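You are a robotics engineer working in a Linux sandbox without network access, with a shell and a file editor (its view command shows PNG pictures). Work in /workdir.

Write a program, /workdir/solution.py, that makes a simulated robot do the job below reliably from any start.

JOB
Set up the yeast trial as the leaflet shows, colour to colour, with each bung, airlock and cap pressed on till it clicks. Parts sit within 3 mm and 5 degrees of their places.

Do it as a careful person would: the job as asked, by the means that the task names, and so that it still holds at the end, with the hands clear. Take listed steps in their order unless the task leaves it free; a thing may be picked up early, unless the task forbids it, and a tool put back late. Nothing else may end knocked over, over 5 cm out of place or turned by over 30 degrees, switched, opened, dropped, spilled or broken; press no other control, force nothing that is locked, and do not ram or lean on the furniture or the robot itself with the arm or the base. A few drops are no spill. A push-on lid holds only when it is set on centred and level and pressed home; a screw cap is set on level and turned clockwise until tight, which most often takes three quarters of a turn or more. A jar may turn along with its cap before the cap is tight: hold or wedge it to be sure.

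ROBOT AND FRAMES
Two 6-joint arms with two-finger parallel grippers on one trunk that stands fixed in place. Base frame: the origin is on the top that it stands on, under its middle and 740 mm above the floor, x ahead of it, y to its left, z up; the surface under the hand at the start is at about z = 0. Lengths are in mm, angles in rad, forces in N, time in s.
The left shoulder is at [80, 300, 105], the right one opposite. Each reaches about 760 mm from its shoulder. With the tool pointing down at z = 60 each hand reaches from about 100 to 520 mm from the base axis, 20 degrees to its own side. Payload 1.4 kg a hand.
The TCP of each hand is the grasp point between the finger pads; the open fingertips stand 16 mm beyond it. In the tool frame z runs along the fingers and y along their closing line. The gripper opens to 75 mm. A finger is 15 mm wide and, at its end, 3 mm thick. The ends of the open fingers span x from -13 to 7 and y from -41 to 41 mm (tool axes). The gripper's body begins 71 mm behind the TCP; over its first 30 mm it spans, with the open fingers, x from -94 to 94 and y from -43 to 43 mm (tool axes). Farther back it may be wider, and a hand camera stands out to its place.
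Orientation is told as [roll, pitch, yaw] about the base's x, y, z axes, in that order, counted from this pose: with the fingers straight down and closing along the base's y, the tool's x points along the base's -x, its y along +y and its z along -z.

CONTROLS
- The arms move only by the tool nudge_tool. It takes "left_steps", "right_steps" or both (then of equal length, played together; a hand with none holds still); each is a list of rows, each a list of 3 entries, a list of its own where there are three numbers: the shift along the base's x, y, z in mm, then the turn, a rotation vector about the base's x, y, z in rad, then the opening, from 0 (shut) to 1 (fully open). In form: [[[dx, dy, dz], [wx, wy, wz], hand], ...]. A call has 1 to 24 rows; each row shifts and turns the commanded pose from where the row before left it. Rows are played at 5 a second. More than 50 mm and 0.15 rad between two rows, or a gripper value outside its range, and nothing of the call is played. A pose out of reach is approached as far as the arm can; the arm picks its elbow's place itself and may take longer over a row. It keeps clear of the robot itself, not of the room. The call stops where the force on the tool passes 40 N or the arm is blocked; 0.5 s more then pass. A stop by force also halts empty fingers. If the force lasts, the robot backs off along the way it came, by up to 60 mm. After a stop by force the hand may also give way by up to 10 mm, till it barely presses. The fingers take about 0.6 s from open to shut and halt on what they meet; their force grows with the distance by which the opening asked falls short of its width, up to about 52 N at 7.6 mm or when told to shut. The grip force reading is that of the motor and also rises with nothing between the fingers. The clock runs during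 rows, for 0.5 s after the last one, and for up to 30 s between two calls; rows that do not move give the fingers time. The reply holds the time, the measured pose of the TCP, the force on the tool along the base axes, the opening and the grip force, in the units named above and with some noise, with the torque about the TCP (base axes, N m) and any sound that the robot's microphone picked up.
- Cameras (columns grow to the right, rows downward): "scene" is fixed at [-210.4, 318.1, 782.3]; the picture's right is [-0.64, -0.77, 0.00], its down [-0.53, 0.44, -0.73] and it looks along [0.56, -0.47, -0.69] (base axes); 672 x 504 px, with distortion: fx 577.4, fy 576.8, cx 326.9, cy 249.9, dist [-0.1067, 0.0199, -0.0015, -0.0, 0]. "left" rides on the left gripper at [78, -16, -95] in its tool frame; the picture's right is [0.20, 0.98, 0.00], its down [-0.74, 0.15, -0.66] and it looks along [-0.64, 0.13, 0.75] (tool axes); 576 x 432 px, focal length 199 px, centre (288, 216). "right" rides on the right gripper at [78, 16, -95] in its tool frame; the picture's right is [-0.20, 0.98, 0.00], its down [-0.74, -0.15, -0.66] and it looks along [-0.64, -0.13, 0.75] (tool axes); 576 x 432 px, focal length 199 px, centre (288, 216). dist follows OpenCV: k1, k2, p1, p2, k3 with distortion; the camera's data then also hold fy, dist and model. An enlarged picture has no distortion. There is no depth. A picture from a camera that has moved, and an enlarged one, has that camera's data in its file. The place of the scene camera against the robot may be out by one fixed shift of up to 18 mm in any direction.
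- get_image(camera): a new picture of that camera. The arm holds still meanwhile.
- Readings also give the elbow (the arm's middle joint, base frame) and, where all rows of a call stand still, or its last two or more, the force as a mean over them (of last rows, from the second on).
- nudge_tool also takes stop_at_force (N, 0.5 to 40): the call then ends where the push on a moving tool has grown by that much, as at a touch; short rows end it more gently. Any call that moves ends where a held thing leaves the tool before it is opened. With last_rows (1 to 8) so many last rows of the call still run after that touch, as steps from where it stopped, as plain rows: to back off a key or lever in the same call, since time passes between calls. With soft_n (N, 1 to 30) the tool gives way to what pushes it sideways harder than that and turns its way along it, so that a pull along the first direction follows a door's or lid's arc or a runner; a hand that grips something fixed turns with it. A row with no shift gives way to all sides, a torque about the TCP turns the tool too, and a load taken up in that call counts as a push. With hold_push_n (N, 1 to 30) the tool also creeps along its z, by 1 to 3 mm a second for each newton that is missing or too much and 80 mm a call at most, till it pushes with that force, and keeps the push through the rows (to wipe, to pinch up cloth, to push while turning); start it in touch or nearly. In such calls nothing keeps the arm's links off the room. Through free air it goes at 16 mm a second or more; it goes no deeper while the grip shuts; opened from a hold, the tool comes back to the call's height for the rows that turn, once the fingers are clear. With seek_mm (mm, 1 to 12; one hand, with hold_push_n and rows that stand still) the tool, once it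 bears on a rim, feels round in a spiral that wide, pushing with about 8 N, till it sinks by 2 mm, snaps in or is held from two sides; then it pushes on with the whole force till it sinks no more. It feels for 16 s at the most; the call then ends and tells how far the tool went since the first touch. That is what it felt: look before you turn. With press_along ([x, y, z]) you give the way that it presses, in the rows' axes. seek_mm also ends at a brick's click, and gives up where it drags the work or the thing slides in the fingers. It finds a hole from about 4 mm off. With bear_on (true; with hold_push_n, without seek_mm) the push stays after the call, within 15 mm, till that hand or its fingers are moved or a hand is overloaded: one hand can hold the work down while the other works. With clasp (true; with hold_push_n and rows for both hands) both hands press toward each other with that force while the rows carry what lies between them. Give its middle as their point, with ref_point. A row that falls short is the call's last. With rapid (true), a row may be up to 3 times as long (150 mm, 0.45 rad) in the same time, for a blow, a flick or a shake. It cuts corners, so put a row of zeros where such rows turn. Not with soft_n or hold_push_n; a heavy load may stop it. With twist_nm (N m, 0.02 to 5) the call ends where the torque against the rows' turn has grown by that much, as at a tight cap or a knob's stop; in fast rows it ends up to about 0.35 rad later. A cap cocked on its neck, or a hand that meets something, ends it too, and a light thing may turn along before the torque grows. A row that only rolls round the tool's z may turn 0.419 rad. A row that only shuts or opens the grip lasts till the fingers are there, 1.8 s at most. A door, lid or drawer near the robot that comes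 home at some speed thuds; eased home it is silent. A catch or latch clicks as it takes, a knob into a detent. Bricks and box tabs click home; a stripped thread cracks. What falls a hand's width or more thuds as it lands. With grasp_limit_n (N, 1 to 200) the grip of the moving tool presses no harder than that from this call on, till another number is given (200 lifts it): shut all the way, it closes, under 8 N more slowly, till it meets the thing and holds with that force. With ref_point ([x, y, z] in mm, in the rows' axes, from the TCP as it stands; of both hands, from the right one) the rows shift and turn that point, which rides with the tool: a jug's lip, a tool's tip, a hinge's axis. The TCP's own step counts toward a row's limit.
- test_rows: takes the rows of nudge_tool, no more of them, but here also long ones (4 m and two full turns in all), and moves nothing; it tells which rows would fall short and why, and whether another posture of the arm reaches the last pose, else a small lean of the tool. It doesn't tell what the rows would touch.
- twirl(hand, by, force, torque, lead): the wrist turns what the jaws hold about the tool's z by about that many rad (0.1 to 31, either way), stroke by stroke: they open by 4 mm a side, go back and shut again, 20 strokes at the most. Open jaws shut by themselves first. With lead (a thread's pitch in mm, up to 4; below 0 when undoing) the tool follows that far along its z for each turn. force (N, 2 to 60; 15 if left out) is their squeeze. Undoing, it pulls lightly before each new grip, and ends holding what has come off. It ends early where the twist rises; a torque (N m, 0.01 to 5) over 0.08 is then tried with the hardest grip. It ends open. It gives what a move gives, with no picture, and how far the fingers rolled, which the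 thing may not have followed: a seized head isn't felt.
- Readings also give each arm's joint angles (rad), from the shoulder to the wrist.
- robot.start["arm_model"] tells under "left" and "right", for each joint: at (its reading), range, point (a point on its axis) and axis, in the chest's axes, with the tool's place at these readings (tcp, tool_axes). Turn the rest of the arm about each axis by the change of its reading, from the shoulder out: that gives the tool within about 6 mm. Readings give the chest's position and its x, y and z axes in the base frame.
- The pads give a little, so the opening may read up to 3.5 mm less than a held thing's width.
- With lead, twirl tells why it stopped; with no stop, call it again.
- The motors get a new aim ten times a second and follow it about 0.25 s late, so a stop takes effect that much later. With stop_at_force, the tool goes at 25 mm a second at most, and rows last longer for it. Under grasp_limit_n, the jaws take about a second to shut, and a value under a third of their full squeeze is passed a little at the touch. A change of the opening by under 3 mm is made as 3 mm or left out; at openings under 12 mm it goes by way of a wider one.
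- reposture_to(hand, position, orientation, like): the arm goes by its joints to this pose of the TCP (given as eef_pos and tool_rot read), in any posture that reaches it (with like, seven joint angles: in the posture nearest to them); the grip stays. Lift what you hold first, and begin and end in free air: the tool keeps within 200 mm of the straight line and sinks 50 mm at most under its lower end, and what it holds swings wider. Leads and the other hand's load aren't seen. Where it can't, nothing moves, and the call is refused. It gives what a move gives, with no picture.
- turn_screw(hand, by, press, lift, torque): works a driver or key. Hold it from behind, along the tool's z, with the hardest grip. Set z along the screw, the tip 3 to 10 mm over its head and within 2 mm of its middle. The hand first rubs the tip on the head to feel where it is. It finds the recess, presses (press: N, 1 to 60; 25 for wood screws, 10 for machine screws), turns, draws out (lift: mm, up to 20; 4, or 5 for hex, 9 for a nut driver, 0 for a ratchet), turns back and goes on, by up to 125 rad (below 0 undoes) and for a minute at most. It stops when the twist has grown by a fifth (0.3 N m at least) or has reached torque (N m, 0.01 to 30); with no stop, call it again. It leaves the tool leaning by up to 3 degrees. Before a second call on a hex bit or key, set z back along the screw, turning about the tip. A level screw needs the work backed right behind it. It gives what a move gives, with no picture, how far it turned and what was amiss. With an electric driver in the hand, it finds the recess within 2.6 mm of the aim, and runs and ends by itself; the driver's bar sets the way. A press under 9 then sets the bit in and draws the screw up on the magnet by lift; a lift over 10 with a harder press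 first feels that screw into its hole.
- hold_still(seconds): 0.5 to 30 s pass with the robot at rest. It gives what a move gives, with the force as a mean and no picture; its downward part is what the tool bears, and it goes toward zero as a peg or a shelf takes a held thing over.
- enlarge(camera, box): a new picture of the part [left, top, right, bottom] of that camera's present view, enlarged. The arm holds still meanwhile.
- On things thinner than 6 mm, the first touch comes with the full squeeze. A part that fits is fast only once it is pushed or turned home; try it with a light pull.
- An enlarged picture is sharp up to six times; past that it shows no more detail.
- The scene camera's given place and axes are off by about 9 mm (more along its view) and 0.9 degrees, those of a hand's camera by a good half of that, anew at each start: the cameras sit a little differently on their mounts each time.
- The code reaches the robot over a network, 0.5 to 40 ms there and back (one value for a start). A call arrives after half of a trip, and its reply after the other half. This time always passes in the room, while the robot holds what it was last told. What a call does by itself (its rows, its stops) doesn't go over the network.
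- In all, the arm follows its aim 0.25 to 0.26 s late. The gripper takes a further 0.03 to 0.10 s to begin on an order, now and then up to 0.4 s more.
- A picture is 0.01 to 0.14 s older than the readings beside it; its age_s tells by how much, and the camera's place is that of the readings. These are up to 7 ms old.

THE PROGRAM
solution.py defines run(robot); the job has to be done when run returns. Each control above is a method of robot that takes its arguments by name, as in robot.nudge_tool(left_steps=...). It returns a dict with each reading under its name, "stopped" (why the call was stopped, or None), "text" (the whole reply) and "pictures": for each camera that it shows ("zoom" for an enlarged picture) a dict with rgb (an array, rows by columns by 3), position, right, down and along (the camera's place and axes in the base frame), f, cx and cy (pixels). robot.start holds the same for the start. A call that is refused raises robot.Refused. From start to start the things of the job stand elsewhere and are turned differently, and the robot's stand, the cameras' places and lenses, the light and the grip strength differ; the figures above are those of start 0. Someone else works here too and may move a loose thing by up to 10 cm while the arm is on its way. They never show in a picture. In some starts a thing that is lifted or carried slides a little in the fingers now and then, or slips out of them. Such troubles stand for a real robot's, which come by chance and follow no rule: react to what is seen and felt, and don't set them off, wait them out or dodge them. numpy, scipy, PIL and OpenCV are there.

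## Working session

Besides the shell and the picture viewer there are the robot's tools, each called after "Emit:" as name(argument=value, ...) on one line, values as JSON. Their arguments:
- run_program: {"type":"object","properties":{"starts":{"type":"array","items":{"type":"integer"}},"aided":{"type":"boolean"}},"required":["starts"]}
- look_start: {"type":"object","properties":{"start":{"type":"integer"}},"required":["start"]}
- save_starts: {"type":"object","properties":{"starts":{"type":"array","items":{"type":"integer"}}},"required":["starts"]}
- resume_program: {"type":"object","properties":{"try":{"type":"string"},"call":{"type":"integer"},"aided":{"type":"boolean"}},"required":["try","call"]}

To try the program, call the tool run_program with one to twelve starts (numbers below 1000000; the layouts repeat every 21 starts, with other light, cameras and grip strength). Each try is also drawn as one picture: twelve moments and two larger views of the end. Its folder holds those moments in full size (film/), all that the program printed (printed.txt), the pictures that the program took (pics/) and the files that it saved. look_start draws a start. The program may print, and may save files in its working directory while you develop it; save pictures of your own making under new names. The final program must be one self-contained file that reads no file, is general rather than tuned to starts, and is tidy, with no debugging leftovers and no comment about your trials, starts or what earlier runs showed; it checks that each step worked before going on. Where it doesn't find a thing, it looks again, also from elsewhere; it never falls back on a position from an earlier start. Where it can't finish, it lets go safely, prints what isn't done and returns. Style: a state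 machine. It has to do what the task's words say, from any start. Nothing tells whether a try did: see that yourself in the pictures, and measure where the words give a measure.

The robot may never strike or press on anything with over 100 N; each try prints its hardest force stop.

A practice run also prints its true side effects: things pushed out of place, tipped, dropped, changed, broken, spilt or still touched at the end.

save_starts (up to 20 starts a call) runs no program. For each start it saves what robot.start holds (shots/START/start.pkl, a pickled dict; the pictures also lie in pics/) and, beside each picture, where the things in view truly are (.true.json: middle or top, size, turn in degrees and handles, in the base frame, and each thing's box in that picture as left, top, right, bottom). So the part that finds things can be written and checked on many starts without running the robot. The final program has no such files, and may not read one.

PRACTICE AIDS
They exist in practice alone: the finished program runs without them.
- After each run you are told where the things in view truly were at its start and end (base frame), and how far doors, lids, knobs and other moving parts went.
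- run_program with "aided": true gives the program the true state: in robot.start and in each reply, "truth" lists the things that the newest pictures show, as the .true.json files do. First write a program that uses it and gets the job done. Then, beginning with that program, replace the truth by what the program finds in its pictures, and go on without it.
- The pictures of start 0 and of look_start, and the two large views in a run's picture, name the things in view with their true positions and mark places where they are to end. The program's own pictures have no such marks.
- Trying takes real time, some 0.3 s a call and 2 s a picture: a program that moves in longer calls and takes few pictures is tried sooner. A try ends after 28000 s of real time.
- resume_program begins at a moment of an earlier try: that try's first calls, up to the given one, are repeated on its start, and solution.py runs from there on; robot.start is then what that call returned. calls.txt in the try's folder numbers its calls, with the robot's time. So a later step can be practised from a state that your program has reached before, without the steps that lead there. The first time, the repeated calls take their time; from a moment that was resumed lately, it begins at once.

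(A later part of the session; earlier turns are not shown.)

```bash
cd /workdir && grep -h " refit " runs/044*/log.txt | awk '{print $5}' | sort | uniq -c; grep -c "LOOSEN" runs/044*/log.txt; grep -B26 -A3 "check \[ 2.  -0.8  4.3\]" runs/044_start2115/log.txt | cut -c1-200; sed -n '/726 825s/,$p' runs/044_start2115/log.txt | grep -A32 "move red airlock" | cut -c1-200 | head -60
```

```text
      1 airlock
     13 bung
runs/044_start2100/log.txt:0
runs/044_start2102/log.txt:4
runs/044_start2108/log.txt:0
runs/044_start2111/log.txt:0
runs/044_start2112/log.txt:0
runs/044_start2113/log.txt:2
runs/044_start2114/log.txt:1
runs/044_start2115/log.txt:1
runs/044_start2116/log.txt:0
runs/044_start2117/log.txt:0
runs/044_start2118/log.txt:1
[688 792s]    measure red bung 0.96 1.0 0.83 [367.9 -97.6 136. ] lean 0.3 d [0.3 1.4 0.3] 
[688 792s]    line [-1.6 -5.7 29. ] 0.62  
[691 795s]    measure red bung 0.95 1.0 0.9 [367.7 -97.9 135.9] lean 0.1 d [-0.3 -0.2 -0.2] 
[691 795s]    line [ 0.7 -0.2 28.6] 0.99  
[692 795s]    measure red airlock 0.43 0.98 1.0 [367.9 -97.7 198.7] lean 4.3 d [-1.2 -2.8  0.4] 
[695 799s]    measure red bung 0.96 1.0 0.87 [367.8 -97.5 136. ] lean 0.1 d [0.1 0.4 0.2] 
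[695 799s]    line [ 2.3 -2.5 27.5] 0.71  
[698 801s]    measure red bung 0.96 1.0 0.87 [367.9 -97.4 136.1] lean 0.1 d [0.  0.1 0.1] 
[698 801s]    line [ 0.6 -2.  26.9] 0.54  
[701 804s]    measure red bung 0.96 1.0 0.87 [367.9 -97.8 136.2] lean 0.2 d [ 0.1 -0.4  0.1] 
[701 804s]    line [-0.  -0.5 27.3] 0.46  
[702 804s]    measure red airlock 0.41 0.96 1.0 [367.6 -98.2 197.7] lean 0.2 d [-0.3 -0.   0.2] 
[702 804s] INSERT red airlock
[704 807s]    in 14 [1.1 0.5 1. ] [-0.1  0.   0. ] F [1.5 0.9 2.2] w 32.6  
[706 808s]    in 6 [ 1.5  0.7 -0.3] [0.  0.1 0.1] F [1.6 0.3 2.1] w 32.6  
[706 808s] ENGAGE red airlock
[709 810s]    in 0 [2.2 2.3 4.4] [ 0.4 -0.2  0.2] F [ 0.9 -1.2  5.9] w 32.6  
[709 810s] PRESS red airlock
[710 811s]    push 7.0 off [-0.3 -0.3  4.6] [0.5 0.1 0.2] F [-0.2 -3.2 14.8] w 32.6  
[711 812s]    push 14.0 off [-0.6  0.   3.2] [0.6 0.6 0.2] F [-1.  -2.6 19.8] w 32.6  
[712 812s]    push 21.0 off [-2.3  0.7  3. ] [0.7 0.8 0.4] F [-1.9 -4.2 24.7] w 32.6  
[713 813s]    push 28.0 off [-2.6  1.1  4. ] [1.  0.8 0.4] F [-4.5 -3.3 30.7] w 32.6  
[713 813s] RELEASE red airlock
[717 818s] CHECK red airlock
[718 818s]    measure red airlock 0.46 0.87 0.88 [369.5 -96.  174. ] lean 0.4 d [1.7 1.5 2.3] 
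[719 818s]    measure red bung 0.87 1.0 0.68 [368.3 -97.9 135.6] lean 0.1 d [ 0.4 -0.1 -0.5] 
[719 818s]    check [ 2.  -0.8  4.3] 4.33 False False
[719 818s] CHOOSE red airlock
[719 818s]    move red airlock right refit 0.0 0 w 34 h 62.7 tilt 30.0 [ 30.9   5.3  -5.2  60.4  10.6 -23.7] [368.3 -97.9]
[719 818s] APPROACH red airlock
[768 866s]    move red airlock left seat 8.14 0 w 34 h 73.63 tilt 100.0 [-31.8  50.3 -25.4  63.2 -80.5 -90.7] [368.3 -97.9]
[768 866s] APPROACH red airlock
[777 880s]    measure red airlock 0.75 0.74 1.0 [370.3 -97.2 193.6] lean 179.6 d [ 1.2 -0.6  0.7] 
[780 882s]    measure red airlock 0.76 1.0 1.0 [370.1 -97.4 192.3] lean 179.7 d [-0.  -0.2 -1.3] 
[780 882s] GRIP red airlock
[782 884s]    settle [ 0.2 -0.9  0.7] [0.6 0.7 0.2] 0 [ 0.2 -0.9  0.7  0.6  0.7  0.2]
[783 886s]    grip 32.6 39.2 [-0.4  0.6  0.8]
[783 886s] LIFT red airlock
[786 887s]    measure red airlock 0.71 0.96 1.0 [369.4 -97.4 243.4] lean 179.4 d [-0.4  0.2  0.7] 
[786 887s] CARRY red airlock
[786 887s]    stance 5.29 [-70.1  20.8  30.2 -68.5  55.7  13.4]
[792 901s] LINE_UP red airlock
[793 901s]    measure red airlock 0.69 0.95 1.0 [367.1 -99.6 218.7] lean 0.4 d [-0.2  0.3  0.4] 
[798 906s]    measure red bung 0.98 1.0 0.39 [369.3 -98.5 135.8] lean 0.1 d [ 1.  -0.6  0.2] 
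[798 906s]    line [-0.1  1.6 33.1] 0.26  
[801 908s]    measure red bung 0.99 1.0 0.5 [368.9 -98.5 135.9] lean 0.2 d [-0.4 -0.1  0.1] 
[801 908s]    line [-0.3 -0.2 27.9] 0.47  
[802 908s]    measure red airlock 0.7 0.97 1.0 [368.5 -99.2 198.3] lean 0.3 d [ 0.1 -0.4  0.5] 
[802 908s] INSERT red airlock
[804 911s]    in 14 [ 0.5 -0.6 -0. ] [ 0.2 -0.3  0.1] F [-0.3 -0.3  1.2] w 32.6  
[806 912s]    in 6 [1.3 0.7 1.5] [-0.2 -0.5  0.2] F [-0.5 -0.9  1. ] w 32.6  
[806 912s] ENGAGE red airlock
[809 915s]    in 0 [ 1.7 -0.   2.9] [-0.7 -0.7  0.1] F [-0.9 -0.4  2.8] w 32.6  
[809 915s] PRESS red airlock
[810 916s]    push 7.0 off [-0.  -1.7  3.3] [-0.7 -0.6  0.3] F [-3.2  2.8  9.6] w 32.6  
[811 916s] SOUND heard: snap
[811 916s]    push 14.0 off [-0.7 -2.3  2.2] [-0.4 -0.6  0.1] F [-0.1 -1.5 14.7] w 32.6  
[811 916s] RELEASE red airlock
[815 921s] CHECK red airlock
[816 921s]    measure red airlock 0.61 0.99 0.54 [371.2 -97.7 173.6] lean 0.6 d [2.7 0.5 3.7] 
[816 921s]    check [ 1.4 -2.4  3.7] 3.69 True True
[816 921s] CHOOSE red airlock
[816 921s]    move blue cap right seat 3.52 0 w 41 h 20.89 tilt 30.0 [  5.   30.4   0.5  38.7  21.3 -50.4] [ 368.3 -287.8]
```

```bash
cd /workdir && grep -E "red airlock|red True|red False" runs/044_start2115/log.txt | cut -c1-200 | head -30; ls runs/044_start2115/fits | grep -n "airlock" | sed -n 1,60p | tr '\n' ' '; cat mo; cat m/da_wire.py
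```

```text
[96 130s] red True [('bottle', 378.0, 126.0, 60.0, 0.75), ('bung', 519.0, -311.0, 11.0, 0.73), ('bung', 481.0, -79.0, 22.0, 1.0), ('airlock', 285.0, -518.0, 18.0, 0.81), ('cap', 519.0, -310.0, 10.0, 1
[176 246s] red True [('bottle', 378.0, 125.0, 59.0, 0.84), ('bottle', 378.0, 125.0, 59.0, 0.84), ('bung', 481.0, -79.0, 20.0, 1.0), ('airlock', 285.0, -519.0, 13.0, 0.85), ('cap', 519.0, -310.0, 6.0, 
[176 246s] red airlock [ 284.2 -531.1   15. ] lean 90.0 
[579 679s]    move red airlock right seat 5.15 0 w 34 h 60.13 tilt 60.0 [ -21.6    2.9   47.    28.4  -32.5 -108.3] [368.3 -98.1]
[579 679s] APPROACH red airlock
[588 693s]    measure red airlock 0.52 0.94 1.0 [ 285.1 -529.1   12.2] lean 90.2 d [ 0.9  2.  -4.6] 
[591 694s]    measure red airlock 0.1 0.0 1.0 [ 283.3 -529.9   11.7] lean 91.0 d [-2.9 -0.7  0.1] 
[591 694s] TROUBLE the red airlock is not where it was
[591 694s] RECOVER red airlock
[591 694s] LET_GO red airlock
[597 700s] CHOOSE red airlock
[597 700s] SEARCH red airlock
[608 712s] red True [('airlock', 364.0, -479.0, 19.0, 0.57)]
[608 712s] red False []
[608 712s]    found red airlock [ 370.9 -469.3   19.3] lean 90.0 
[608 712s] CHOOSE red airlock
[608 712s]    move red airlock right seat 4.15 0 w 34 h 58.06 tilt 80.0 [-42.6  22.3  12.6  54.6   6.1  80.7] [368.3 -98.1]
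[608 712s] APPROACH red airlock
[613 716s]    measure red airlock 0.54 0.89 1.0 [ 373.3 -470.    14.1] lean 89.3 d [ 2.5 -0.8 -5.8] 
[616 718s]    measure red airlock 0.57 0.84 1.0 [ 373.1 -469.8   13.9] lean 89.3 d [-0.2  0.2 -0.3] 
[616 718s] GRIP red airlock
[621 724s] LIFT red airlock
[624 726s]    measure red airlock 0.53 0.88 1.0 [ 370.3 -472.1   65.1] lean 89.8 d [-0.9  0.9  1.6] 
[624 726s] CARRY red airlock
[630 740s] LINE_UP red airlock
[631 740s]    measure red airlock 0.47 0.95 1.0 [371.5 -99.8 217.6] lean 0.2 d [1.8 1.2 1.5] 
[640 747s]    measure red airlock 0.49 0.96 1.0 [368.3 -98.4 198. ] lean 0.6 d [0.4 0.  0.4] 
[640 747s] INSERT red airlock
[644 751s] ENGAGE red airlock
[647 753s] PRESS red airlock
119:0530_m_airlock.jpg 120:0530_m_airlock.pkl 121:0533_m_airlock.jpg 122:0533_m_airlock.pkl 123:0539_m_airlock.jpg 124:0539_m_airlock.pkl 125:0546_m_airlock.jpg 126:0546_m_airlock.pkl 137:0564_m_airlock.jpg 138:0564_m_airlock.pkl 139:0579_m_airlock.jpg 140:0579_m_airlock.pkl 141:0588_m_airlock.jpg 142:0588_m_airlock.pkl 143:0591_m_airlock.jpg 144:0591_m_airlock.pkl 145:0613_m_airlock.jpg 146:0613_m_airlock.pkl 147:0616_m_airlock.jpg 148:0616_m_airlock.pkl 149:0624_m_airlock.jpg 150:0624_m_airlock.pkl 151:0631_m_airlock.jpg 152:0631_m_airlock.pkl 157:0640_m_airlock.jpg 158:0640_m_airlock.pkl 159:0656_m_airlock.jpg 160:0656_m_airlock.pkl 163:0662_m_airlock.jpg 164:0662_m_airlock.pkl 165:0665_m_airlock.jpg 166:0665_m_airlock.pkl 169:0678_m_airlock.jpg 170:0678_m_airlock.pkl 171:0683_m_airlock.jpg 172:0683_m_airlock.pkl 177:0692_m_airlock.jpg 178:0692_m_airlock.pkl 185:0702_m_airlock.jpg 186:0702_m_airlock.pkl 187:0718_m_airlock.jpg 188:0718_m_airlock.pkl 191:0724_m_airlock.jpg 192:0724_m_airlock.pkl 193:0731_m_airlock.jpg 194:0731_m_airlock.pkl 195:0734_m_airlock.jpg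 196:0734_m_airlock.pkl 197:0740_m_airlock.jpg 198:0740_m_airlock.pkl 199:0745_m_airlock.jpg 200:0745_m_airlock.pkl 205:0754_m_airlock.jpg 206:0754_m_airlock.pkl 207:0768_m_airlock.jpg 208:0768_m_airlock.pkl 209:0777_m_airlock.jpg 210:0777_m_airlock.pkl 211:0780_m_airlock.jpg 212:0780_m_airlock.pkl #!/usr/bin/env python3
# mo RUN call... : montage of the fits' overlays
import sys,glob,cv2,numpy as np
ims=[]
for c in sys.argv[2:]:
    if '-' in c:
        a,b=map(int,c.split('-'));fs=[f for f in sorted(glob.glob(f'runs/{sys.argv[1]}*/fits/*.jpg')) if a<=int(f.split('/')[-1][:4])<=b]
    else: fs=sorted(glob.glob(f'runs/{sys.argv[1]}*/fits/{int(c):04d}*.jpg'))
    ims+=[cv2.resize(cv2.imread(f),(340,255)) for f in fs]
n=4
while len(ims)%n: ims.append(0*ims[0])
cv2.imwrite('tmp/mo.png',np.vstack([np.hstack(ims[i:i+n]) for i in range(0,len(ims),n)]))


# ---------------------------------------------------------------- close measurement

def rims_and_limbs(lines, eye):
    """Points on the edges that an eye sees of lines turned about z, and points just beyond them."""
    spots = []
    for line in lines:
        for r, z in line:
            spots += [((r, angle, z), (r, angle + 0.01, z))
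                      for angle in np.linspace(0, 2 * np.pi, int(2 * r) + 20, endpoint=False)]
        for (r, z), (next_r, next_z) in itertools.pairwise(line):
            slope = (next_r - r) / (next_z - z + 1e-9)
            grazing = (r + slope * (eye[2] - z)) / length(eye[:2])
            for side in (1, -1) if abs(grazing) < 1 else ():
                angle = np.arctan2(eye[1], eye[0]) + side * np.arccos(grazing)
                spots += [[(r + slope * up, angle, z + up) for up in (rise, rise + 0.1)]
                          for rise in np.arange(0.7, next_z - z, 1.4)]
    r, angle, z = np.reshape(spots, (-1, 2, 3)).T
    return np.stack([r * np.cos(angle), r * np.sin(angle), z], -1)


def unblocked(points, eye, solids):
    """Which of the points an eye sees past the solids."""
    if not solids:
        return np.ones(len(points), bool)
    steps = np.minimum(np.arange(3, 150, 3), length(eye - points)[:, None])
    return gaps(points[:, None] + unit(eye - points)[:, None] * steps[..., None], 0, solids) > -0.3


def wireframe(thing, pose, view, blockers=()):
    """The points of a round part's edges that a view shows, the normal in the picture at each,
    and what share they are of the edges that face the view.
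    """
    eye, held, shape = apply(inverse(pose), view.eye)[0], view.arm.held, thing.shape
    skin = rims_and_limbs(shape.profile + shape.beneath * bool(eye[2] < 0), eye)
    within = rims_and_limbs(shape.within, eye)
    points, beyond = apply(pose, np.concatenate([skin, within], 1))
    facing = unblocked(points, view.eye, thing.at(pose).solids())
    facing[skin.shape[1]:] = eye[2] > 0
    seen = (facing & view.shows(points, past_hand=thing is not held)
            & unblocked(points, view.eye, blockers))
    if thing is held and shape.soft:
        across = (points - thing.at(pose).middle) @ view.arm.tool()[:3, 1]
        seen &= np.abs(across) < view.opening / 2 - 1
    along = unit(view.project(beyond)[0] - view.project(points)[0])
    return points[seen], along[seen, ::-1] * (1, -1), seen.sum() / facing.sum()


def coloured_share(thing, pose, view, blockers=()):
    """How much of what a view shows of a part's coloured side does have its colour."""
    piece = thing.shape.coloured[0]
    middle = piece.mean(0)
    points = apply(pose, middle + (piece - middle) * (0.9, 0.9, 0.5))
    seen = (view.shows(points) & unblocked(points, view.eye, blockers)
            & ((points - apply(pose, middle)) @ (view.eye - points[0]) > 0))
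    if seen.sum() < 8:
        return 1.0
    return sample(view.tinted(thing.colour), view.project(points[seen])[0][None]).mean()


def edge_strengths(view, points, normals, reach, colour=None):
    """Offsets (mm) along the normals, and from 0 to 1 how clear an edge there is at each."""
    pixels, depth = view.project(points)
    scale = (view.focal / depth)[:, None, None]
    offsets = np.arange(-reach, reach, 0.6 / scale.mean())
    probes = pixels[:, None] + scale * offsets[:, None] * normals[:, None]
    along = scale * normals[:, None, ::-1] * (1, -1)
    image = cv2.GaussianBlur(np.sqrt(view.rgb + np.float32(10)), (0, 0), 0.7)
    rgb = np.mean([sample(image, probes + step * along) for step in np.linspace(-0.7, 0.7, 5)], 0)
    contrast = length(gaussian_filter1d(rgb, 1.0, axis=1, order=1))
    sharp = np.maximum(contrast - grey_opening(contrast, (1, 13)), 0)
    sharp *= contrast == maximum_filter1d(contrast, 3)
    strengths = sharp**2 / (sharp**2 + (1.5 * np.median(contrast) + 0.02) ** 2)
    if colour:
        strengths *= np.where(maximum_filter1d(sample(view.tinted(colour), probes), 7), 1, 0.25)
    return offsets, strengths


def align(thing, view, spread, axes=np.eye(3), blockers=()):
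    """Moves a round part's wireframe onto the edges in a close view.

    spread is how far its middle may be off along, and about, the axes.
    Gives the pose and the share of the wireframe that was found.
    """
    start, to_foot = thing.pose @ shift(0, 0, thing.shape.middle), shift(0, 0, -thing.shape.middle)
    basis, random = np.kron(np.eye(2), axes) * spread, np.random.default_rng(0)
    tint = thing.colour if thing.shape.plain else None

    def refine(best, reach, count, scatter, blurs):
        """The best step from a number of beginnings round the last one, and its score."""
        middle = moved(start, basis @ best)
        points, normals, _ = wireframe(thing, middle @ to_foot, view, blockers)
        if len(points) < 30:
            return best, 0.0
        pixels, depth = view.project(points)
        weights = 1 / (cdist(pixels, pixels) < 0.9 * view.focal / depth).sum(1)
        weights /= weights.sum()
        inward = -(normals * (pixels - view.centre)).sum(1) / view.focal
        by_shift = np.c_[normals, inward] @ view.pose[:3, :3].T
        slopes = np.c_[by_shift, np.cross(points - middle[:3, 3], by_shift)] @ basis
        offsets, strengths = edge_strengths(view, points, normals, reach, tint)
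        rows, step = np.arange(len(points)), offsets[1] - offsets[0]
        trials = best + scatter * random.normal(size=(count, 6)) * (np.arange(count) > 0)[:, None]
        for blur in np.hypot(blurs, step):
            bell = np.exp(-0.5 * ((offsets - offsets[:, None]) / blur) ** 2)
            mass = strengths @ bell + 1e-9
            nearest = (strengths * offsets) @ bell / mass
            worth = np.minimum(mass, 1) * weights[:, None]
            for _ in range(4):
                columns = np.rint(((trials - best) @ slopes.T + reach) / step).astype(int)
                columns = np.clip(columns, 0, len(offsets) - 1)
                weighted = worth[rows, columns][:, None] * slopes.T * (150 / blur**2)
                pull = weighted @ (nearest[rows, columns] + slopes @ best)[..., None]
                trials = np.linalg.solve(weighted @ slopes + np.eye(6), pull)[..., 0]
        scores = worth[rows, columns].sum(1)
        winner = np.argmax(150 * scores - 0.5 * length(trials) ** 2)
        return trials[winner], scores[winner]

    far = np.zeros(6)
    for search in ((13, 300, 1.0), (13, 300, 1.0), (4, 60, 0.3)):
        far = refine(far, *search, (1.2, 0.6, 0.3, 0.2))[0]
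    beginnings = (far, refine(np.zeros(6), 4, 40, 0.15, (0.5, 0.3, 0.2))[0])
    best, score = max((refine(each, 3, 1, 0.0, (0.3, 0.2)) for each in beginnings),
                      key=lambda result: 150 * result[1] - length(result[0]) ** 2)
    return respun(moved(start, basis @ best), start) @ to_foot, score
```

```bash
cd /workdir && ls && wc -l m/* && cat build.py && ls x tmp | head -150
```

```text
__pycache__
build.py
fit2.py
fit3.py
fitm.py
fm.py
geo.py
geo2.py
kin0.py
lb
lg
lib.py
lz
m
mo
mont.py
ovl.py
pics
py
runs
sfm.py
sfm2.py
shots
solution.py
src
start0
tmp
x
zm
   134 m/a_head.py
   220 m/b_arm.py
   133 m/c_things.py
   171 m/d_view.py
   126 m/da_wire.py
   148 m/e_calib.py
   228 m/f_find.py
   205 m/g_plan.py
   188 m/h_robot.py
    90 m/i_survey.py
   271 m/j_grasp.py
   488 m/k_job.py
  2402 total
"""build.py [final] extra...  -> solution.py (or lib.py)"""
import sys,glob,re
args=sys.argv[1:]
src='\n\n\n'.join(open(f).read().strip('\n') for f in sorted(glob.glob('/workdir/m/[a-y]*_*.py')))+'\n'
open('/workdir/lib.py','w').write(src)
if args and args[0]=='final':
    src='\n'.join(l for l in src.split('\n') if not l.rstrip().endswith('# DEV')).rstrip()+'\n'
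    open('/workdir/solution.py','w').write(src)
elif args:
    open('/workdir/solution.py','w').write(src+''.join(open(a).read() for a in args))
tmp:
a.png
b.png
c.png
c1.py
c2.py
c3.py
c4.py
c5.py
c6.py
d1.py
d10.py
d11.py
d2.py
d3.py
d4.py
d5.py
d6.py
d7.py
d8.py
d9.py
dv.py
e.py
e1.py
e2.py
e3.py
ed.py
fake.py
fake_1052.txt
fake_1184.txt
fake_128.txt
fake_135.txt
fake_137.txt
fake_139.txt
fake_142.txt
fake_144.txt
fake_145.txt
fake_155.txt
fake_157.txt
fake_161.txt
fake_168.txt
fake_187.txt
fake_195.txt
fake_198.txt
fake_205.txt
fake_3.txt
fake_6.txt
final_041.py
fl.py
fr.py
inhand.pkl
j1.py
j2.py
j3.py
j4.py
j5.py
k1.py
k2.py
lay.py
lib_mc.py
lint.py
m_bak1
m_bak10
m_bak11
m_bak2
m_bak3
m_bak4
m_bak5
m_bak6
m_bak7
m_bak8
m_bak9
map.py
mask.png
mc.py
mc1.txt
mcfail_1_156.pkl
mcfail_1_314.pkl
mcfail_1_326.pkl
mcfail_1_476.pkl
mo.png
mo1.png
ms.py
ms1.pkl
ms2.pkl
ms_r.py
mv.py
n1.py
n2.py
n3.py
n4.py
n5.py
n6.py
n7.py
near.pkl
o1.txt
o2.txt
p1.out
p1.py
plot.py
q.py
q1.py
q10.py
q2.py
q3.py
q4.py
q5.py
q6.py
q7.py
q8.py
q9.py
r1.py
r2.py
replay.py
rt.py
s1.py
s2.py
s3.py
s4.py
s5.py
self.pkl
sh.py
sl.py
sv.py
sv_107_24.txt
sv_107_44.txt
sv_113_24.txt
sv_113_44.txt
sv_114_24.txt
sv_114_44.txt
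sv_116_24.txt
sv_116_44.txt
sv_118_24.txt
sv_118_44.txt
sv_121_24.txt
sv_121_44.txt
sv_123_24.txt
sv_123_44.txt
sv_128_24.txt
sv_128_44.txt
sv_134_24.txt
sv_134_44.txt
sv_135_24.txt
sv_135_44.txt
sv_137_24.txt
sv_137_44.txt
sv_139_24.txt
sv_139_44.txt
sv_142_24.txt
sv_142_44.txt
```

```bash
cd /workdir && cat m/k_job.py
```

```text
# ---------------------------------------------------------------- the job

# How far a part may be from where it is expected: along, and about, the base's or the tool's axes.
AT_REST = np.array([5, 5, 2, 1.5 * DEG, 1.5 * DEG, 6 * DEG])
IN_HAND = np.array([4, 1.2, 4, 1.5 * DEG, 8 * DEG, 1.5 * DEG])
IN_STACK = np.array([3, 3, 2, 0.4 * DEG, 0.4 * DEG, 0])
JUST_SET = np.array([3, 3, 4, 4 * DEG, 4 * DEG, 0])
TUMBLED = np.array([5, 5, 4, 7 * DEG, 7 * DEG, 7 * DEG])
TRIES = 12     # for each part
SEARCHES = 5   # for each part
TROUBLES = 30  # in all


class Sighting(Enum):
    SEEN = auto()
    HIDDEN = auto()
    ABSENT = auto()


class State(Enum):
    SURVEY = auto()
    CHOOSE = auto()
    APPROACH = auto()
    GRIP = auto()
    LIFT = auto()
    LOOSEN = auto()
    CARRY = auto()
    LINE_UP = auto()
    INSERT = auto()
    ENGAGE = auto()
    TWIST = auto()
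    PRESS = auto()
    SET_DOWN = auto()
    RELEASE = auto()
    CHECK = auto()
    DOUBT = auto()
    SEARCH = auto()
    RECOVER = auto()
    LET_GO = auto()
    FINISH = auto()
    DONE = auto()


AFTER_TROUBLE = {State.SURVEY: State.FINISH, State.LET_GO: State.CHOOSE}


class Job:
    """The state machine. Each state is the method of its name, and gives the next state."""

    def __init__(self, robot):
        self.rig = Rig(robot)
        self.world = self.rig.world
        self.arm = self.rig.arms[0]
        self.part = self.move = self.target = self.lag = None
        self.snaps = 0  # how many had been heard when the part came to its seat
        self.entered = False  # whether the part is so far in that it may hang on its seat
        self.fast = False  # whether the part has stood a pull, and lifted its support
        self.tries, self.searches, self.last_seen = Counter(), Counter(), {}
        self.vetted = set()  # the parts that can stay where they are till their turn comes

    def run(self):
        state = State.SURVEY
        while state is not State.DONE:
            log(state.name, self.part or '')  # DEV
            try:
                state = getattr(self, state.name.lower())()
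            except (Trouble, ValueError) as trouble:
                log('TROUBLE', trouble if isinstance(trouble, Trouble) else traceback.format_exc())  # DEV
                print(f'{state.name}: {trouble}')
                self.tries['troubles'] += 1
                self.tries[str(self.part)] -= isinstance(trouble, Barred)
                self.world.setbacks[str(self.part)] += 1
                state = AFTER_TROUBLE.get(state, State.RECOVER)

    # ------------------------------------------------------------ helpers

    @property
    def support(self):
        return self.world.support(self.part)

    @property
    def width(self):
        return self.move.take.width

    def snapped(self):
        return self.rig.snaps > self.snaps

    def measure(self, part, spread, axes=np.eye(3), may_flip=False):
        """Looks closely at a part, and corrects its pose if it is seen."""
        blockers = [each for thing in self.world.things.values()
                    if thing is not part and thing.kind != 'leaflet'
                    for each in thing.solids(2 * (thing.kind not in KINDS))]
        view = self.rig.zoom(self.arm, apply(part.pose, rings(*sum(part.shape.profile, []))))
        if not view:
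            return Sighting.HIDDEN
        pose, edges = align(part, view, spread, axes, blockers)
        if may_flip:
            flip, flip_edges = align(part.flipped(), view, spread, axes, blockers)
            pose, edges = (flip, flip_edges) if flip_edges > edges + 0.1 else (pose, edges)
        colour = coloured_share(part, pose, view, blockers)
        *_, in_sight = wireframe(part, pose, view, blockers)
        shot('m', part, view, pose, edges, blockers)  # DEV
        log('   measure', part, edges, colour, in_sight, ctr(part, pose), 'd', difference(part.pose, pose)[:3], tr(part))  # DEV
        if np.greater_equal((edges, colour), part.shape.shown).all():
            part.pose = pose
            return Sighting.SEEN
        return Sighting.HIDDEN if in_sight < 0.45 else Sighting.ABSENT

    def holding(self):
        return 0.55 * self.width < self.arm.width < self.width + 4

    def check_grasp(self):
        """Makes sure that the part is in the hand, and sees how it lies there."""
        arm, part = self.arm, self.part
        if not self.holding():
            raise Trouble(f'the {part} is not between the fingers')
        sighting = self.measure(part, IN_HAND, arm.tool()[:3, :3])
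        if sighting is not Sighting.SEEN:
            sighting = self.measure(part, 2 * IN_HAND, arm.tool()[:3, :3])
        arm.grasp = inverse(part.pose) @ arm.tool()
        if sighting is Sighting.ABSENT and self.move.role != 'leave':
            raise Trouble(f'the {part} lies askew in the hand')

    def sight(self):
        """Looks at a support that may have moved, and aims anew. Tells whether the seat is sure."""
        sure = self.part.kind == 'bottle' or self.measure(self.support, IN_STACK) is Sighting.SEEN
        self.aim()
        log('   line', self.part.pose[:3, 3] - self.target[:3, 3], lean(inverse(self.target) @ self.part.pose) / DEG, tr(self.part), tr(self.support))  # DEV
        return sure

    def aim(self):
        """Aims at the seat; a bottle that has met the rim of its well tries along a spiral."""
        misses = self.tries[f'blocked {self.part}'] * (self.part.kind == 'bottle') % 8
        aside = turn(2, 2.4 * misses) @ shift(2.6 * np.sqrt(misses), 0, 0)
        self.target = respun(self.world.seat(self.part) @ aside, self.part.pose)

    def stance(self, pose, role):
        """The best way to bring the held part to a pose, or None."""
        grasp = self.arm.grasp[None]
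        choices = Grasps(grasp, grasp, np.zeros(1), self.width)
        return Stances(self.world, self.arm, self.part, pose, role, choices).cheapest()

    def misalignment(self):
        """How far the held part is off its seat's axis; two degrees count as a millimetre."""
        off = inverse(self.target) @ self.part.pose
        return max(length(off[:2, 3]), lean(off) / (2 * DEG))

    def over_target(self, height):
        return self.target @ shift(0, 0, height)

    def sink_to(self, height):
        """Lowers the held part along its seat's axis. Tells how far it stays above this height."""
        def excess():
            return self.part.pose[2, 3] - self.over_target(height)[2, 3]

        free = self.rig.creep(self.arm, -max(excess(), 0) * self.target[:3, 2])
        miss = difference(self.over_target(height), self.part.pose)  # DEV
        log('   in', height, miss[:3], miss[3:] / DEG, 'F', self.arm.force, 'w', self.arm.width, tr(self.part), tr(self.support))  # DEV
        return excess() if free else np.inf

    def cocked(self):
        """Whether a part that is held lightly has caught on its seat's rim and tipped."""
        if self.part.kind not in ('bung', 'cap'):
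            return False
        self.check_grasp()
        return lean(inverse(self.target) @ self.part.pose) > 6 * DEG

    def withdraw(self, least=-4):
        """Backs the hand off as far as it has this room. Tells whether nothing stopped it."""
        arm = self.arm
        way, room = self.world.way_out(arm, arm.tool(), arm.width, self.world.obstacles(arm),
                                       arm.held and (arm.held, arm.grasp))
        tools = [shift(step * way) @ arm.tool()
                 for step in STEPS_OFF[np.logical_and.accumulate(room > least)]]
        return not tools or self.rig.follow(arm, arm.solve(np.array(tools)))

    def lose(self, part):
        self.last_seen[str(part)] = part.middle * (1, 1, 0)
        self.world.things.pop(str(part), None)

    def plan(self):
        """The next move, keeping to the leaflet's order of the kinds of parts; or None."""
        world = self.world
        loose = [part for part in world.parts() if not part.home and self.tries[str(part)] < TRIES]
        for part in loose:
            if part not in self.vetted and (move := plan_ahead(world, part)):
                self.tries[str(part)] += move.part is not part
                return move
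            self.vetted.add(part)
        planners = (plan_vacating, plan_seating, plan_detour, plan_clearing)
        for kind, daring, planner in itertools.product(KINDS, (0, 4, 8), planners):
            world.daring = daring
            due = [part for part in loose if part.kind == kind and world.support(part)
                   and (kind == 'bottle' or world.support(part).home)]
            if move := cheapest(planner(world, part) for part in due):
                return move
        return None

    # ------------------------------------------------------------ states

    def survey(self):
        Survey(self.rig).run()
        save_state(self, 'state.pkl')  # DEV
        for thing in self.world.things.values(): log(thing, ctr(thing), tr(thing))  # DEV
        return State.CHOOSE

    def choose(self):
        world = self.world
        save_state(self, f'state{LOG[1]}.pkl')  # DEV
        if self.tries['troubles'] > TROUBLES:
            return State.FINISH
        if any(self.searches[each] < SEARCHES for each in world.missing()):
            return State.SEARCH
        world.doubt = world.daring = 0
        for part in world.parts():  # what seems to be sunk into the table lies on it
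            part.pose = shift(max(0, -resting_height(part.shape, part.pose)) * UP) @ part.pose
        move = self.plan()
        if not move or self.tries[str(move.part)] >= TRIES:
            return State.DOUBT
        self.move, self.part, self.arm, self.snaps = move, move.part, move.take.arm, self.rig.snaps
        self.tries.update({str(move.part): 1, f'{move.role} {move.part}': 1})
        self.tries['line-ups'] = self.tries['recoveries'] = 0
        self.entered = self.fast = False
        self.vetted.discard(move.part)
        grasp = move.take.grasp  # DEV
        log('   move', self.part, self.arm.name, move.role, move.cost, world.daring, 'w', self.width, 'h', grasp[2, 3], 'tilt', np.arctan2(length(grasp[:2, 2]) * np.sign(grasp[2, 0] * -1), -grasp[2, 2]) / DEG, self.arm.solve(move.take.tool) / DEG, move.goal[:2, 3])  # DEV
        return State.APPROACH

    def approach(self):
        """Brings the hand near to the part, and sees from there where exactly it is."""
        rig, arm, part, take, role = self.rig, self.arm, self.part, self.move.take, self.move.role
        rig.park(self.world.other(arm))
        arm.opening = take.opening
        rig.travel(arm, arm.solve(shift(STAND_OFF * take.way) @ take.tool))
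        planned, grasp = part.pose, inverse(part.pose) @ take.tool
        lying = part.kind == 'airlock' and abs(lean(planned) - 90 * DEG) < 3 * DEG
        usual = lying or lean(planned) < 3 * DEG
        spread = JUST_SET if role == 'refit' else AT_REST if usual else TUMBLED
        for share, may_flip in ((0.9, part.kind != 'bottle'), (0.45, False)):
            rig.glide(arm, shift(share * STAND_OFF * take.way) @ part.pose @ grasp)
            if self.measure(part, spread, may_flip=may_flip) is Sighting.ABSENT:
                self.lose(part)
                raise Trouble(f'the {part} is not where it was')
            if role != 'refit' and lean(inverse(planned) @ part.pose) > 10 * DEG:
                return State.CHOOSE
        take.tool = part.pose @ grasp
        return State.GRIP

    def grip(self):
        rig, arm, part, take = self.rig, self.arm, self.part, self.move.take
        rig.settle(arm, take.tool, take.way)
        rig.set_fingers(arm, 0, grasp_limit_n=part.shape.squeeze)
        log('   grip', arm.width, rig.reply[arm.name + '_gripper_force'], arm.force)  # DEV
        if not self.holding():
            raise Trouble(f'the fingers missed the {part}')
        arm.held, arm.grasp = part, take.grasp @ inverse(take.tool) @ arm.tool()
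        part.pose = arm.tool() @ inverse(arm.grasp)
        self.entered = self.world.at_seat(part)
        if not self.entered:
            return State.LIFT
        self.aim()
        again = self.move.role == 'refit' and self.tries[f'refit {part}'] % 3
        return State.ENGAGE if again and self.misalignment() < 3 else State.LOOSEN

    def lift(self):
        if not self.withdraw():
            raise Trouble(f'the {self.part} did not come away')
        self.check_grasp()
        return State.CARRY

    def loosen(self):
        """Draws a part a little off its seat, and sees whether the support rises with it."""
        rig, arm, support, move = self.rig, self.arm, self.support, self.move
        start, standing = arm.tool(), support.pose
        rig.glide(arm, shift(12 * UP) @ start, 3)
        if self.part.kind != 'bottle':
            rise = arm.tool()[2, 3] - start[2, 3]
            support.pose = shift(rise / 2 * UP) @ standing
            seen = self.measure(support, JUST_SET + (0, 0, 2, 0, 0, 0)) is Sighting.SEEN
            risen, support.pose = support.pose[2, 3] - standing[2, 3], standing
            self.fast = risen > rise / 3 if seen else move.role == 'refit'
            log('   loosen', rise, risen, seen, tr(self.part), tr(support))  # DEV
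        if self.fast:
            self.move = replace(move, role='refit', goal=self.target)
            rig.glide(arm, start, 3)
            return State.ENGAGE
        self.move, self.entered = replace(move, role=move.role.replace('refit', 'seat')), False
        return State.LIFT

    def carry(self):
        arm, part, move = self.arm, self.part, self.move
        stance = self.stance(move.goal, move.role)
        if stance is None:
            raise Trouble(f'the {part} cannot be put there the way it is held')
        self.target = stance.tool @ inverse(arm.grasp)
        rise = HOVER + STROKE + part.shape.sinks * (move.role == 'seat')
        log('   stance', stance.cost, arm.solve(stance.tool) / DEG)  # DEV
        self.rig.travel(arm, arm.solve(shift(rise * UP) @ stance.tool))
        return State.LINE_UP if move.role == 'seat' else State.SET_DOWN

    def line_up(self):
        """Brings the part's lower end just over its seat, and looks after each stroke."""
        rig, arm, sinks = self.rig, self.arm, self.part.shape.sinks
        self.tries['line-ups'] += 1
        if self.tries['line-ups'] > 4:
            raise Trouble(f'the {self.part} does not go in')
        seen = False
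        self.check_grasp()
        rig.glide(arm, self.over_target(sinks + HOVER + STROKE / 2) @ arm.grasp, 4)
        for k, gain in enumerate((1, 1, 1, 0.6, 0.6, 0.6, 0.6, 0.6, 0.6)):
            rig.stroke(arm, self.over_target(sinks + (HOVER / 2 if k else HOVER)), gain=gain)
            seen |= self.sight()
            if k > 2 and not seen:
                raise Trouble(f'the {self.support} is not to be seen')
            if k and seen and self.misalignment() < 0.7 + 0.15 * k:
                self.check_grasp()
                if self.misalignment() < 1.0 + 0.15 * k:
                    return State.INSERT
        raise Trouble(f'the {self.part} cannot be lined up')

    def insert(self):
        """Lowers the part into or onto its seat, till the seat is about to grip it."""
        shape = self.part.shape
        self.snaps, self.entered = self.rig.snaps, True
        stages = sorted({max(shape.sinks - 10, shape.catch + 3), shape.catch + 3}, reverse=True)
        if any(self.sink_to(height) > 4.5 for height in stages) or self.cocked():
            self.tries[f'blocked {self.part}'] += 1
            return State.LOOSEN
        return State.ENGAGE

    def engage(self):
        """Grips the part harder, and lowers it as far as it goes without a push."""
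        arm, shape = self.arm, self.part.shape
        if shape.force:
            self.rig.set_fingers(arm, 0, grasp_limit_n=shape.clench)
        self.lag = arm.lag()
        if np.isinf(self.sink_to(shape.catch * bool(shape.twist))) or not shape.force:
            return State.RELEASE
        return State.TWIST if shape.twist else State.PRESS

    def twist(self):
        """Twists the part to and fro while it is half way in, so that it beds into its seat."""
        arm, axis, start = self.arm, shift(self.target[:3, 3]), self.arm.tool()
        solids = self.world.obstacles(arm, [self.support])
        turns = np.arange(0, self.part.shape.twist + DEG, 5 * DEG)
        postures = arm.solve(axis @ turn(2, -turns) @ inverse(axis) @ start)
        room = self.world.clearance(arm, postures, arm.width, solids)
        postures = postures[np.logical_and.accumulate((leeway(postures) > 0.03) & (room > 3))]
        for stretch in (postures[1:], postures[-2:-6:-1]):
            if len(stretch) and not self.rig.follow(arm, stretch):
                return State.RELEASE
            off = difference(arm.tool(stretch[-1]), arm.tool())  # DEV
            log('   twist', len(stretch), 'off', off[:3], off[3:] / DEG, 'F', arm.force, 'w', arm.width, tr(self.part), tr(self.support))  # DEV
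        self.lag = arm.lag()
        return State.PRESS

    def press(self):
        """Pushes harder and harder till the part snaps home."""
        arm, part = self.arm, self.part
        home = shift((self.target[2, 3] - part.pose[2, 3]) * UP) @ arm.tool()
        for share in (0.25, 0.5, 0.75, 1.0):
            if self.snapped() or part.pose[2, 3] < self.target[2, 3] - 8:
                break
            free = self.rig.bear(arm, home, share * part.shape.force, self.lag)
            off = difference(home, arm.tool())  # DEV
            log('   push', arm.push, 'off', off[:3], off[3:] / DEG, 'F', arm.force, 'w', arm.width, tr(part), tr(self.support))  # DEV
            if not free:
                break
        return State.RELEASE

    def set_down(self):
        self.check_grasp()
        self.rig.glide(self.arm, shift(HOVER * UP) @ self.target @ self.arm.grasp, 4)
        self.rig.creep(self.arm, self.target[:3, 3] - self.part.pose[:3, 3] - UP)
        return State.RELEASE

    def release(self):
        rig, arm, part = self.rig, self.arm, self.part
        if arm.push:
            rig.bear(arm, arm.tool(), 0, self.lag)
        seating = self.move.role != 'leave'
        arm.held, part.home = None, seating and self.snapped()
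        part.pose = self.over_target((seating and not part.home) * part.shape.catch / 2)
        rig.set_fingers(arm, self.width + NARROW_GAP)
        self.withdraw()
        return State.CHECK

    def check(self):
        """Sees whether the part lies where it was put, and whether it is home."""
        part, seating = self.part, self.move.role != 'leave'
        part.home = seating and self.snapped()
        sighting = self.measure(part, IN_STACK if part.home else JUST_SET if seating else AT_REST)
        if seating and part.kind == 'bottle':
            part.home = sighting is not Sighting.ABSENT and self.world.gap(part) < 5
        elif seating and not part.home:
            self.measure(self.support, IN_STACK)
            part.home = self.fast and sighting is Sighting.SEEN and self.world.gap(part) < 0.5
        if seating: log('   check', (inverse(self.world.seat(part)) @ part.pose)[:3, 3], self.world.gap(part), self.snapped(), part.home)  # DEV
        return State.CHOOSE

    def recover(self):
        """Frees the hand after trouble: it puts down what it still holds, or opens, and rises."""
        arm, part = self.arm, self.part
        self.tries['recoveries'] += 1
        if self.tries['recoveries'] > 4:
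            return State.LET_GO
        if arm.held and self.entered:
            deep = arm.push or np.isfinite(self.world.gap(part)) or not self.holding()
            return State.RELEASE if deep or self.tries['recoveries'] > 2 else State.LOOSEN
        if not (arm.held and self.holding()):
            return State.LET_GO
        self.move = replace(self.move, role='leave')
        self.withdraw()
        self.check_grasp()
        places = [pose for pose in resting_places(self.world, part)
                  if length(pose[:2, 3] - self.move.goal[:2, 3]) > 1]
        for pose in places:
            if self.stance(pose, 'leave'):
                self.move = replace(self.move, goal=pose)
                return State.CARRY
        return State.LET_GO

    def let_go(self):
        """Opens the hand and takes it away; what it holds is first lowered till it touches."""
        rig, arm, part = self.rig, self.arm, self.part
        arm.push = 0
        with suppress(Trouble):
            if arm.held and self.holding():
                rig.glide(arm, shift(-resting_height(part.shape, part.pose) * UP) @ arm.tool(), 4,
                          stop_at_force=15)
        with suppress(Trouble):
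            if arm.opening == 0:
                arm.held = None
                self.lose(part)
                rig.set_fingers(arm, self.width + WIDE_GAP)
            for least in (-4, 5, 5):
                if least < 0 or arm.tool()[2, 3] < 150:
                    self.withdraw(least)
        return State.CHOOSE

    def doubt(self):
        """With no move left, the parts that are not home may have been seen amiss."""
        for part in sorted(self.world.parts(), key=lambda part: KINDS.index(part.kind)):
            if not part.home and self.searches[part.kind, part.colour] < 2:
                self.lose(part)
                return State.SEARCH
        return State.FINISH

    def search(self):
        """Looks for a missing part, in widening circles round the place where it was last seen."""
        rig, world = self.rig, self.world
        kind, colour = min(world.missing(), key=lambda each: self.searches[each])
        name, views = f'{colour} {kind}', []
        world.doubt = world.missing_height()
        table = table_grid(40).reshape(-1, 3)
        away = length(table - self.last_seen.get(name, np.zeros(3)))
        self.searches[kind, colour] += 1
        for circle, (radius, count) in enumerate(((110, 3), (300, 5), (2000, 10))):
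            targets = table[away < radius]
            for arm in world.arms:
                own = targets[targets[:, 1] * arm.side > 0]
                if len(own) >= len(targets) / 3:
                    views += rig.tour(arm, own, count, 220)
            found = [each for usual in (True, False)
                     for each in find_parts(views, colour, [kind], world.things.values(), usual)]
            if found and circle >= min(self.searches[kind, colour] - 2, 2):
                _, world.things[name] = max(found, key=lambda each: each[0])
                log('   found', name, ctr(world.things[name]), tr(name))  # DEV
                return State.CHOOSE
        self.searches[kind, colour] += 2
        return State.CHOOSE

    def finish(self):
        """Takes the hands clear, and tells what is not done."""
        for arm in self.world.arms:
            with suppress(Trouble, ValueError):
                self.rig.park(arm)
        home = {str(part) for part in self.world.parts() if part.home}
        undone = [f'{colour} {kind}' for kind in KINDS for colour in COLOURS
                  if f'{colour} {kind}' not in home]
        print('Not in place: ' + ', '.join(undone) if undone else 'The yeast trial is set up.')
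        return State.DONE


def run(robot):
    Job(robot).run()
```

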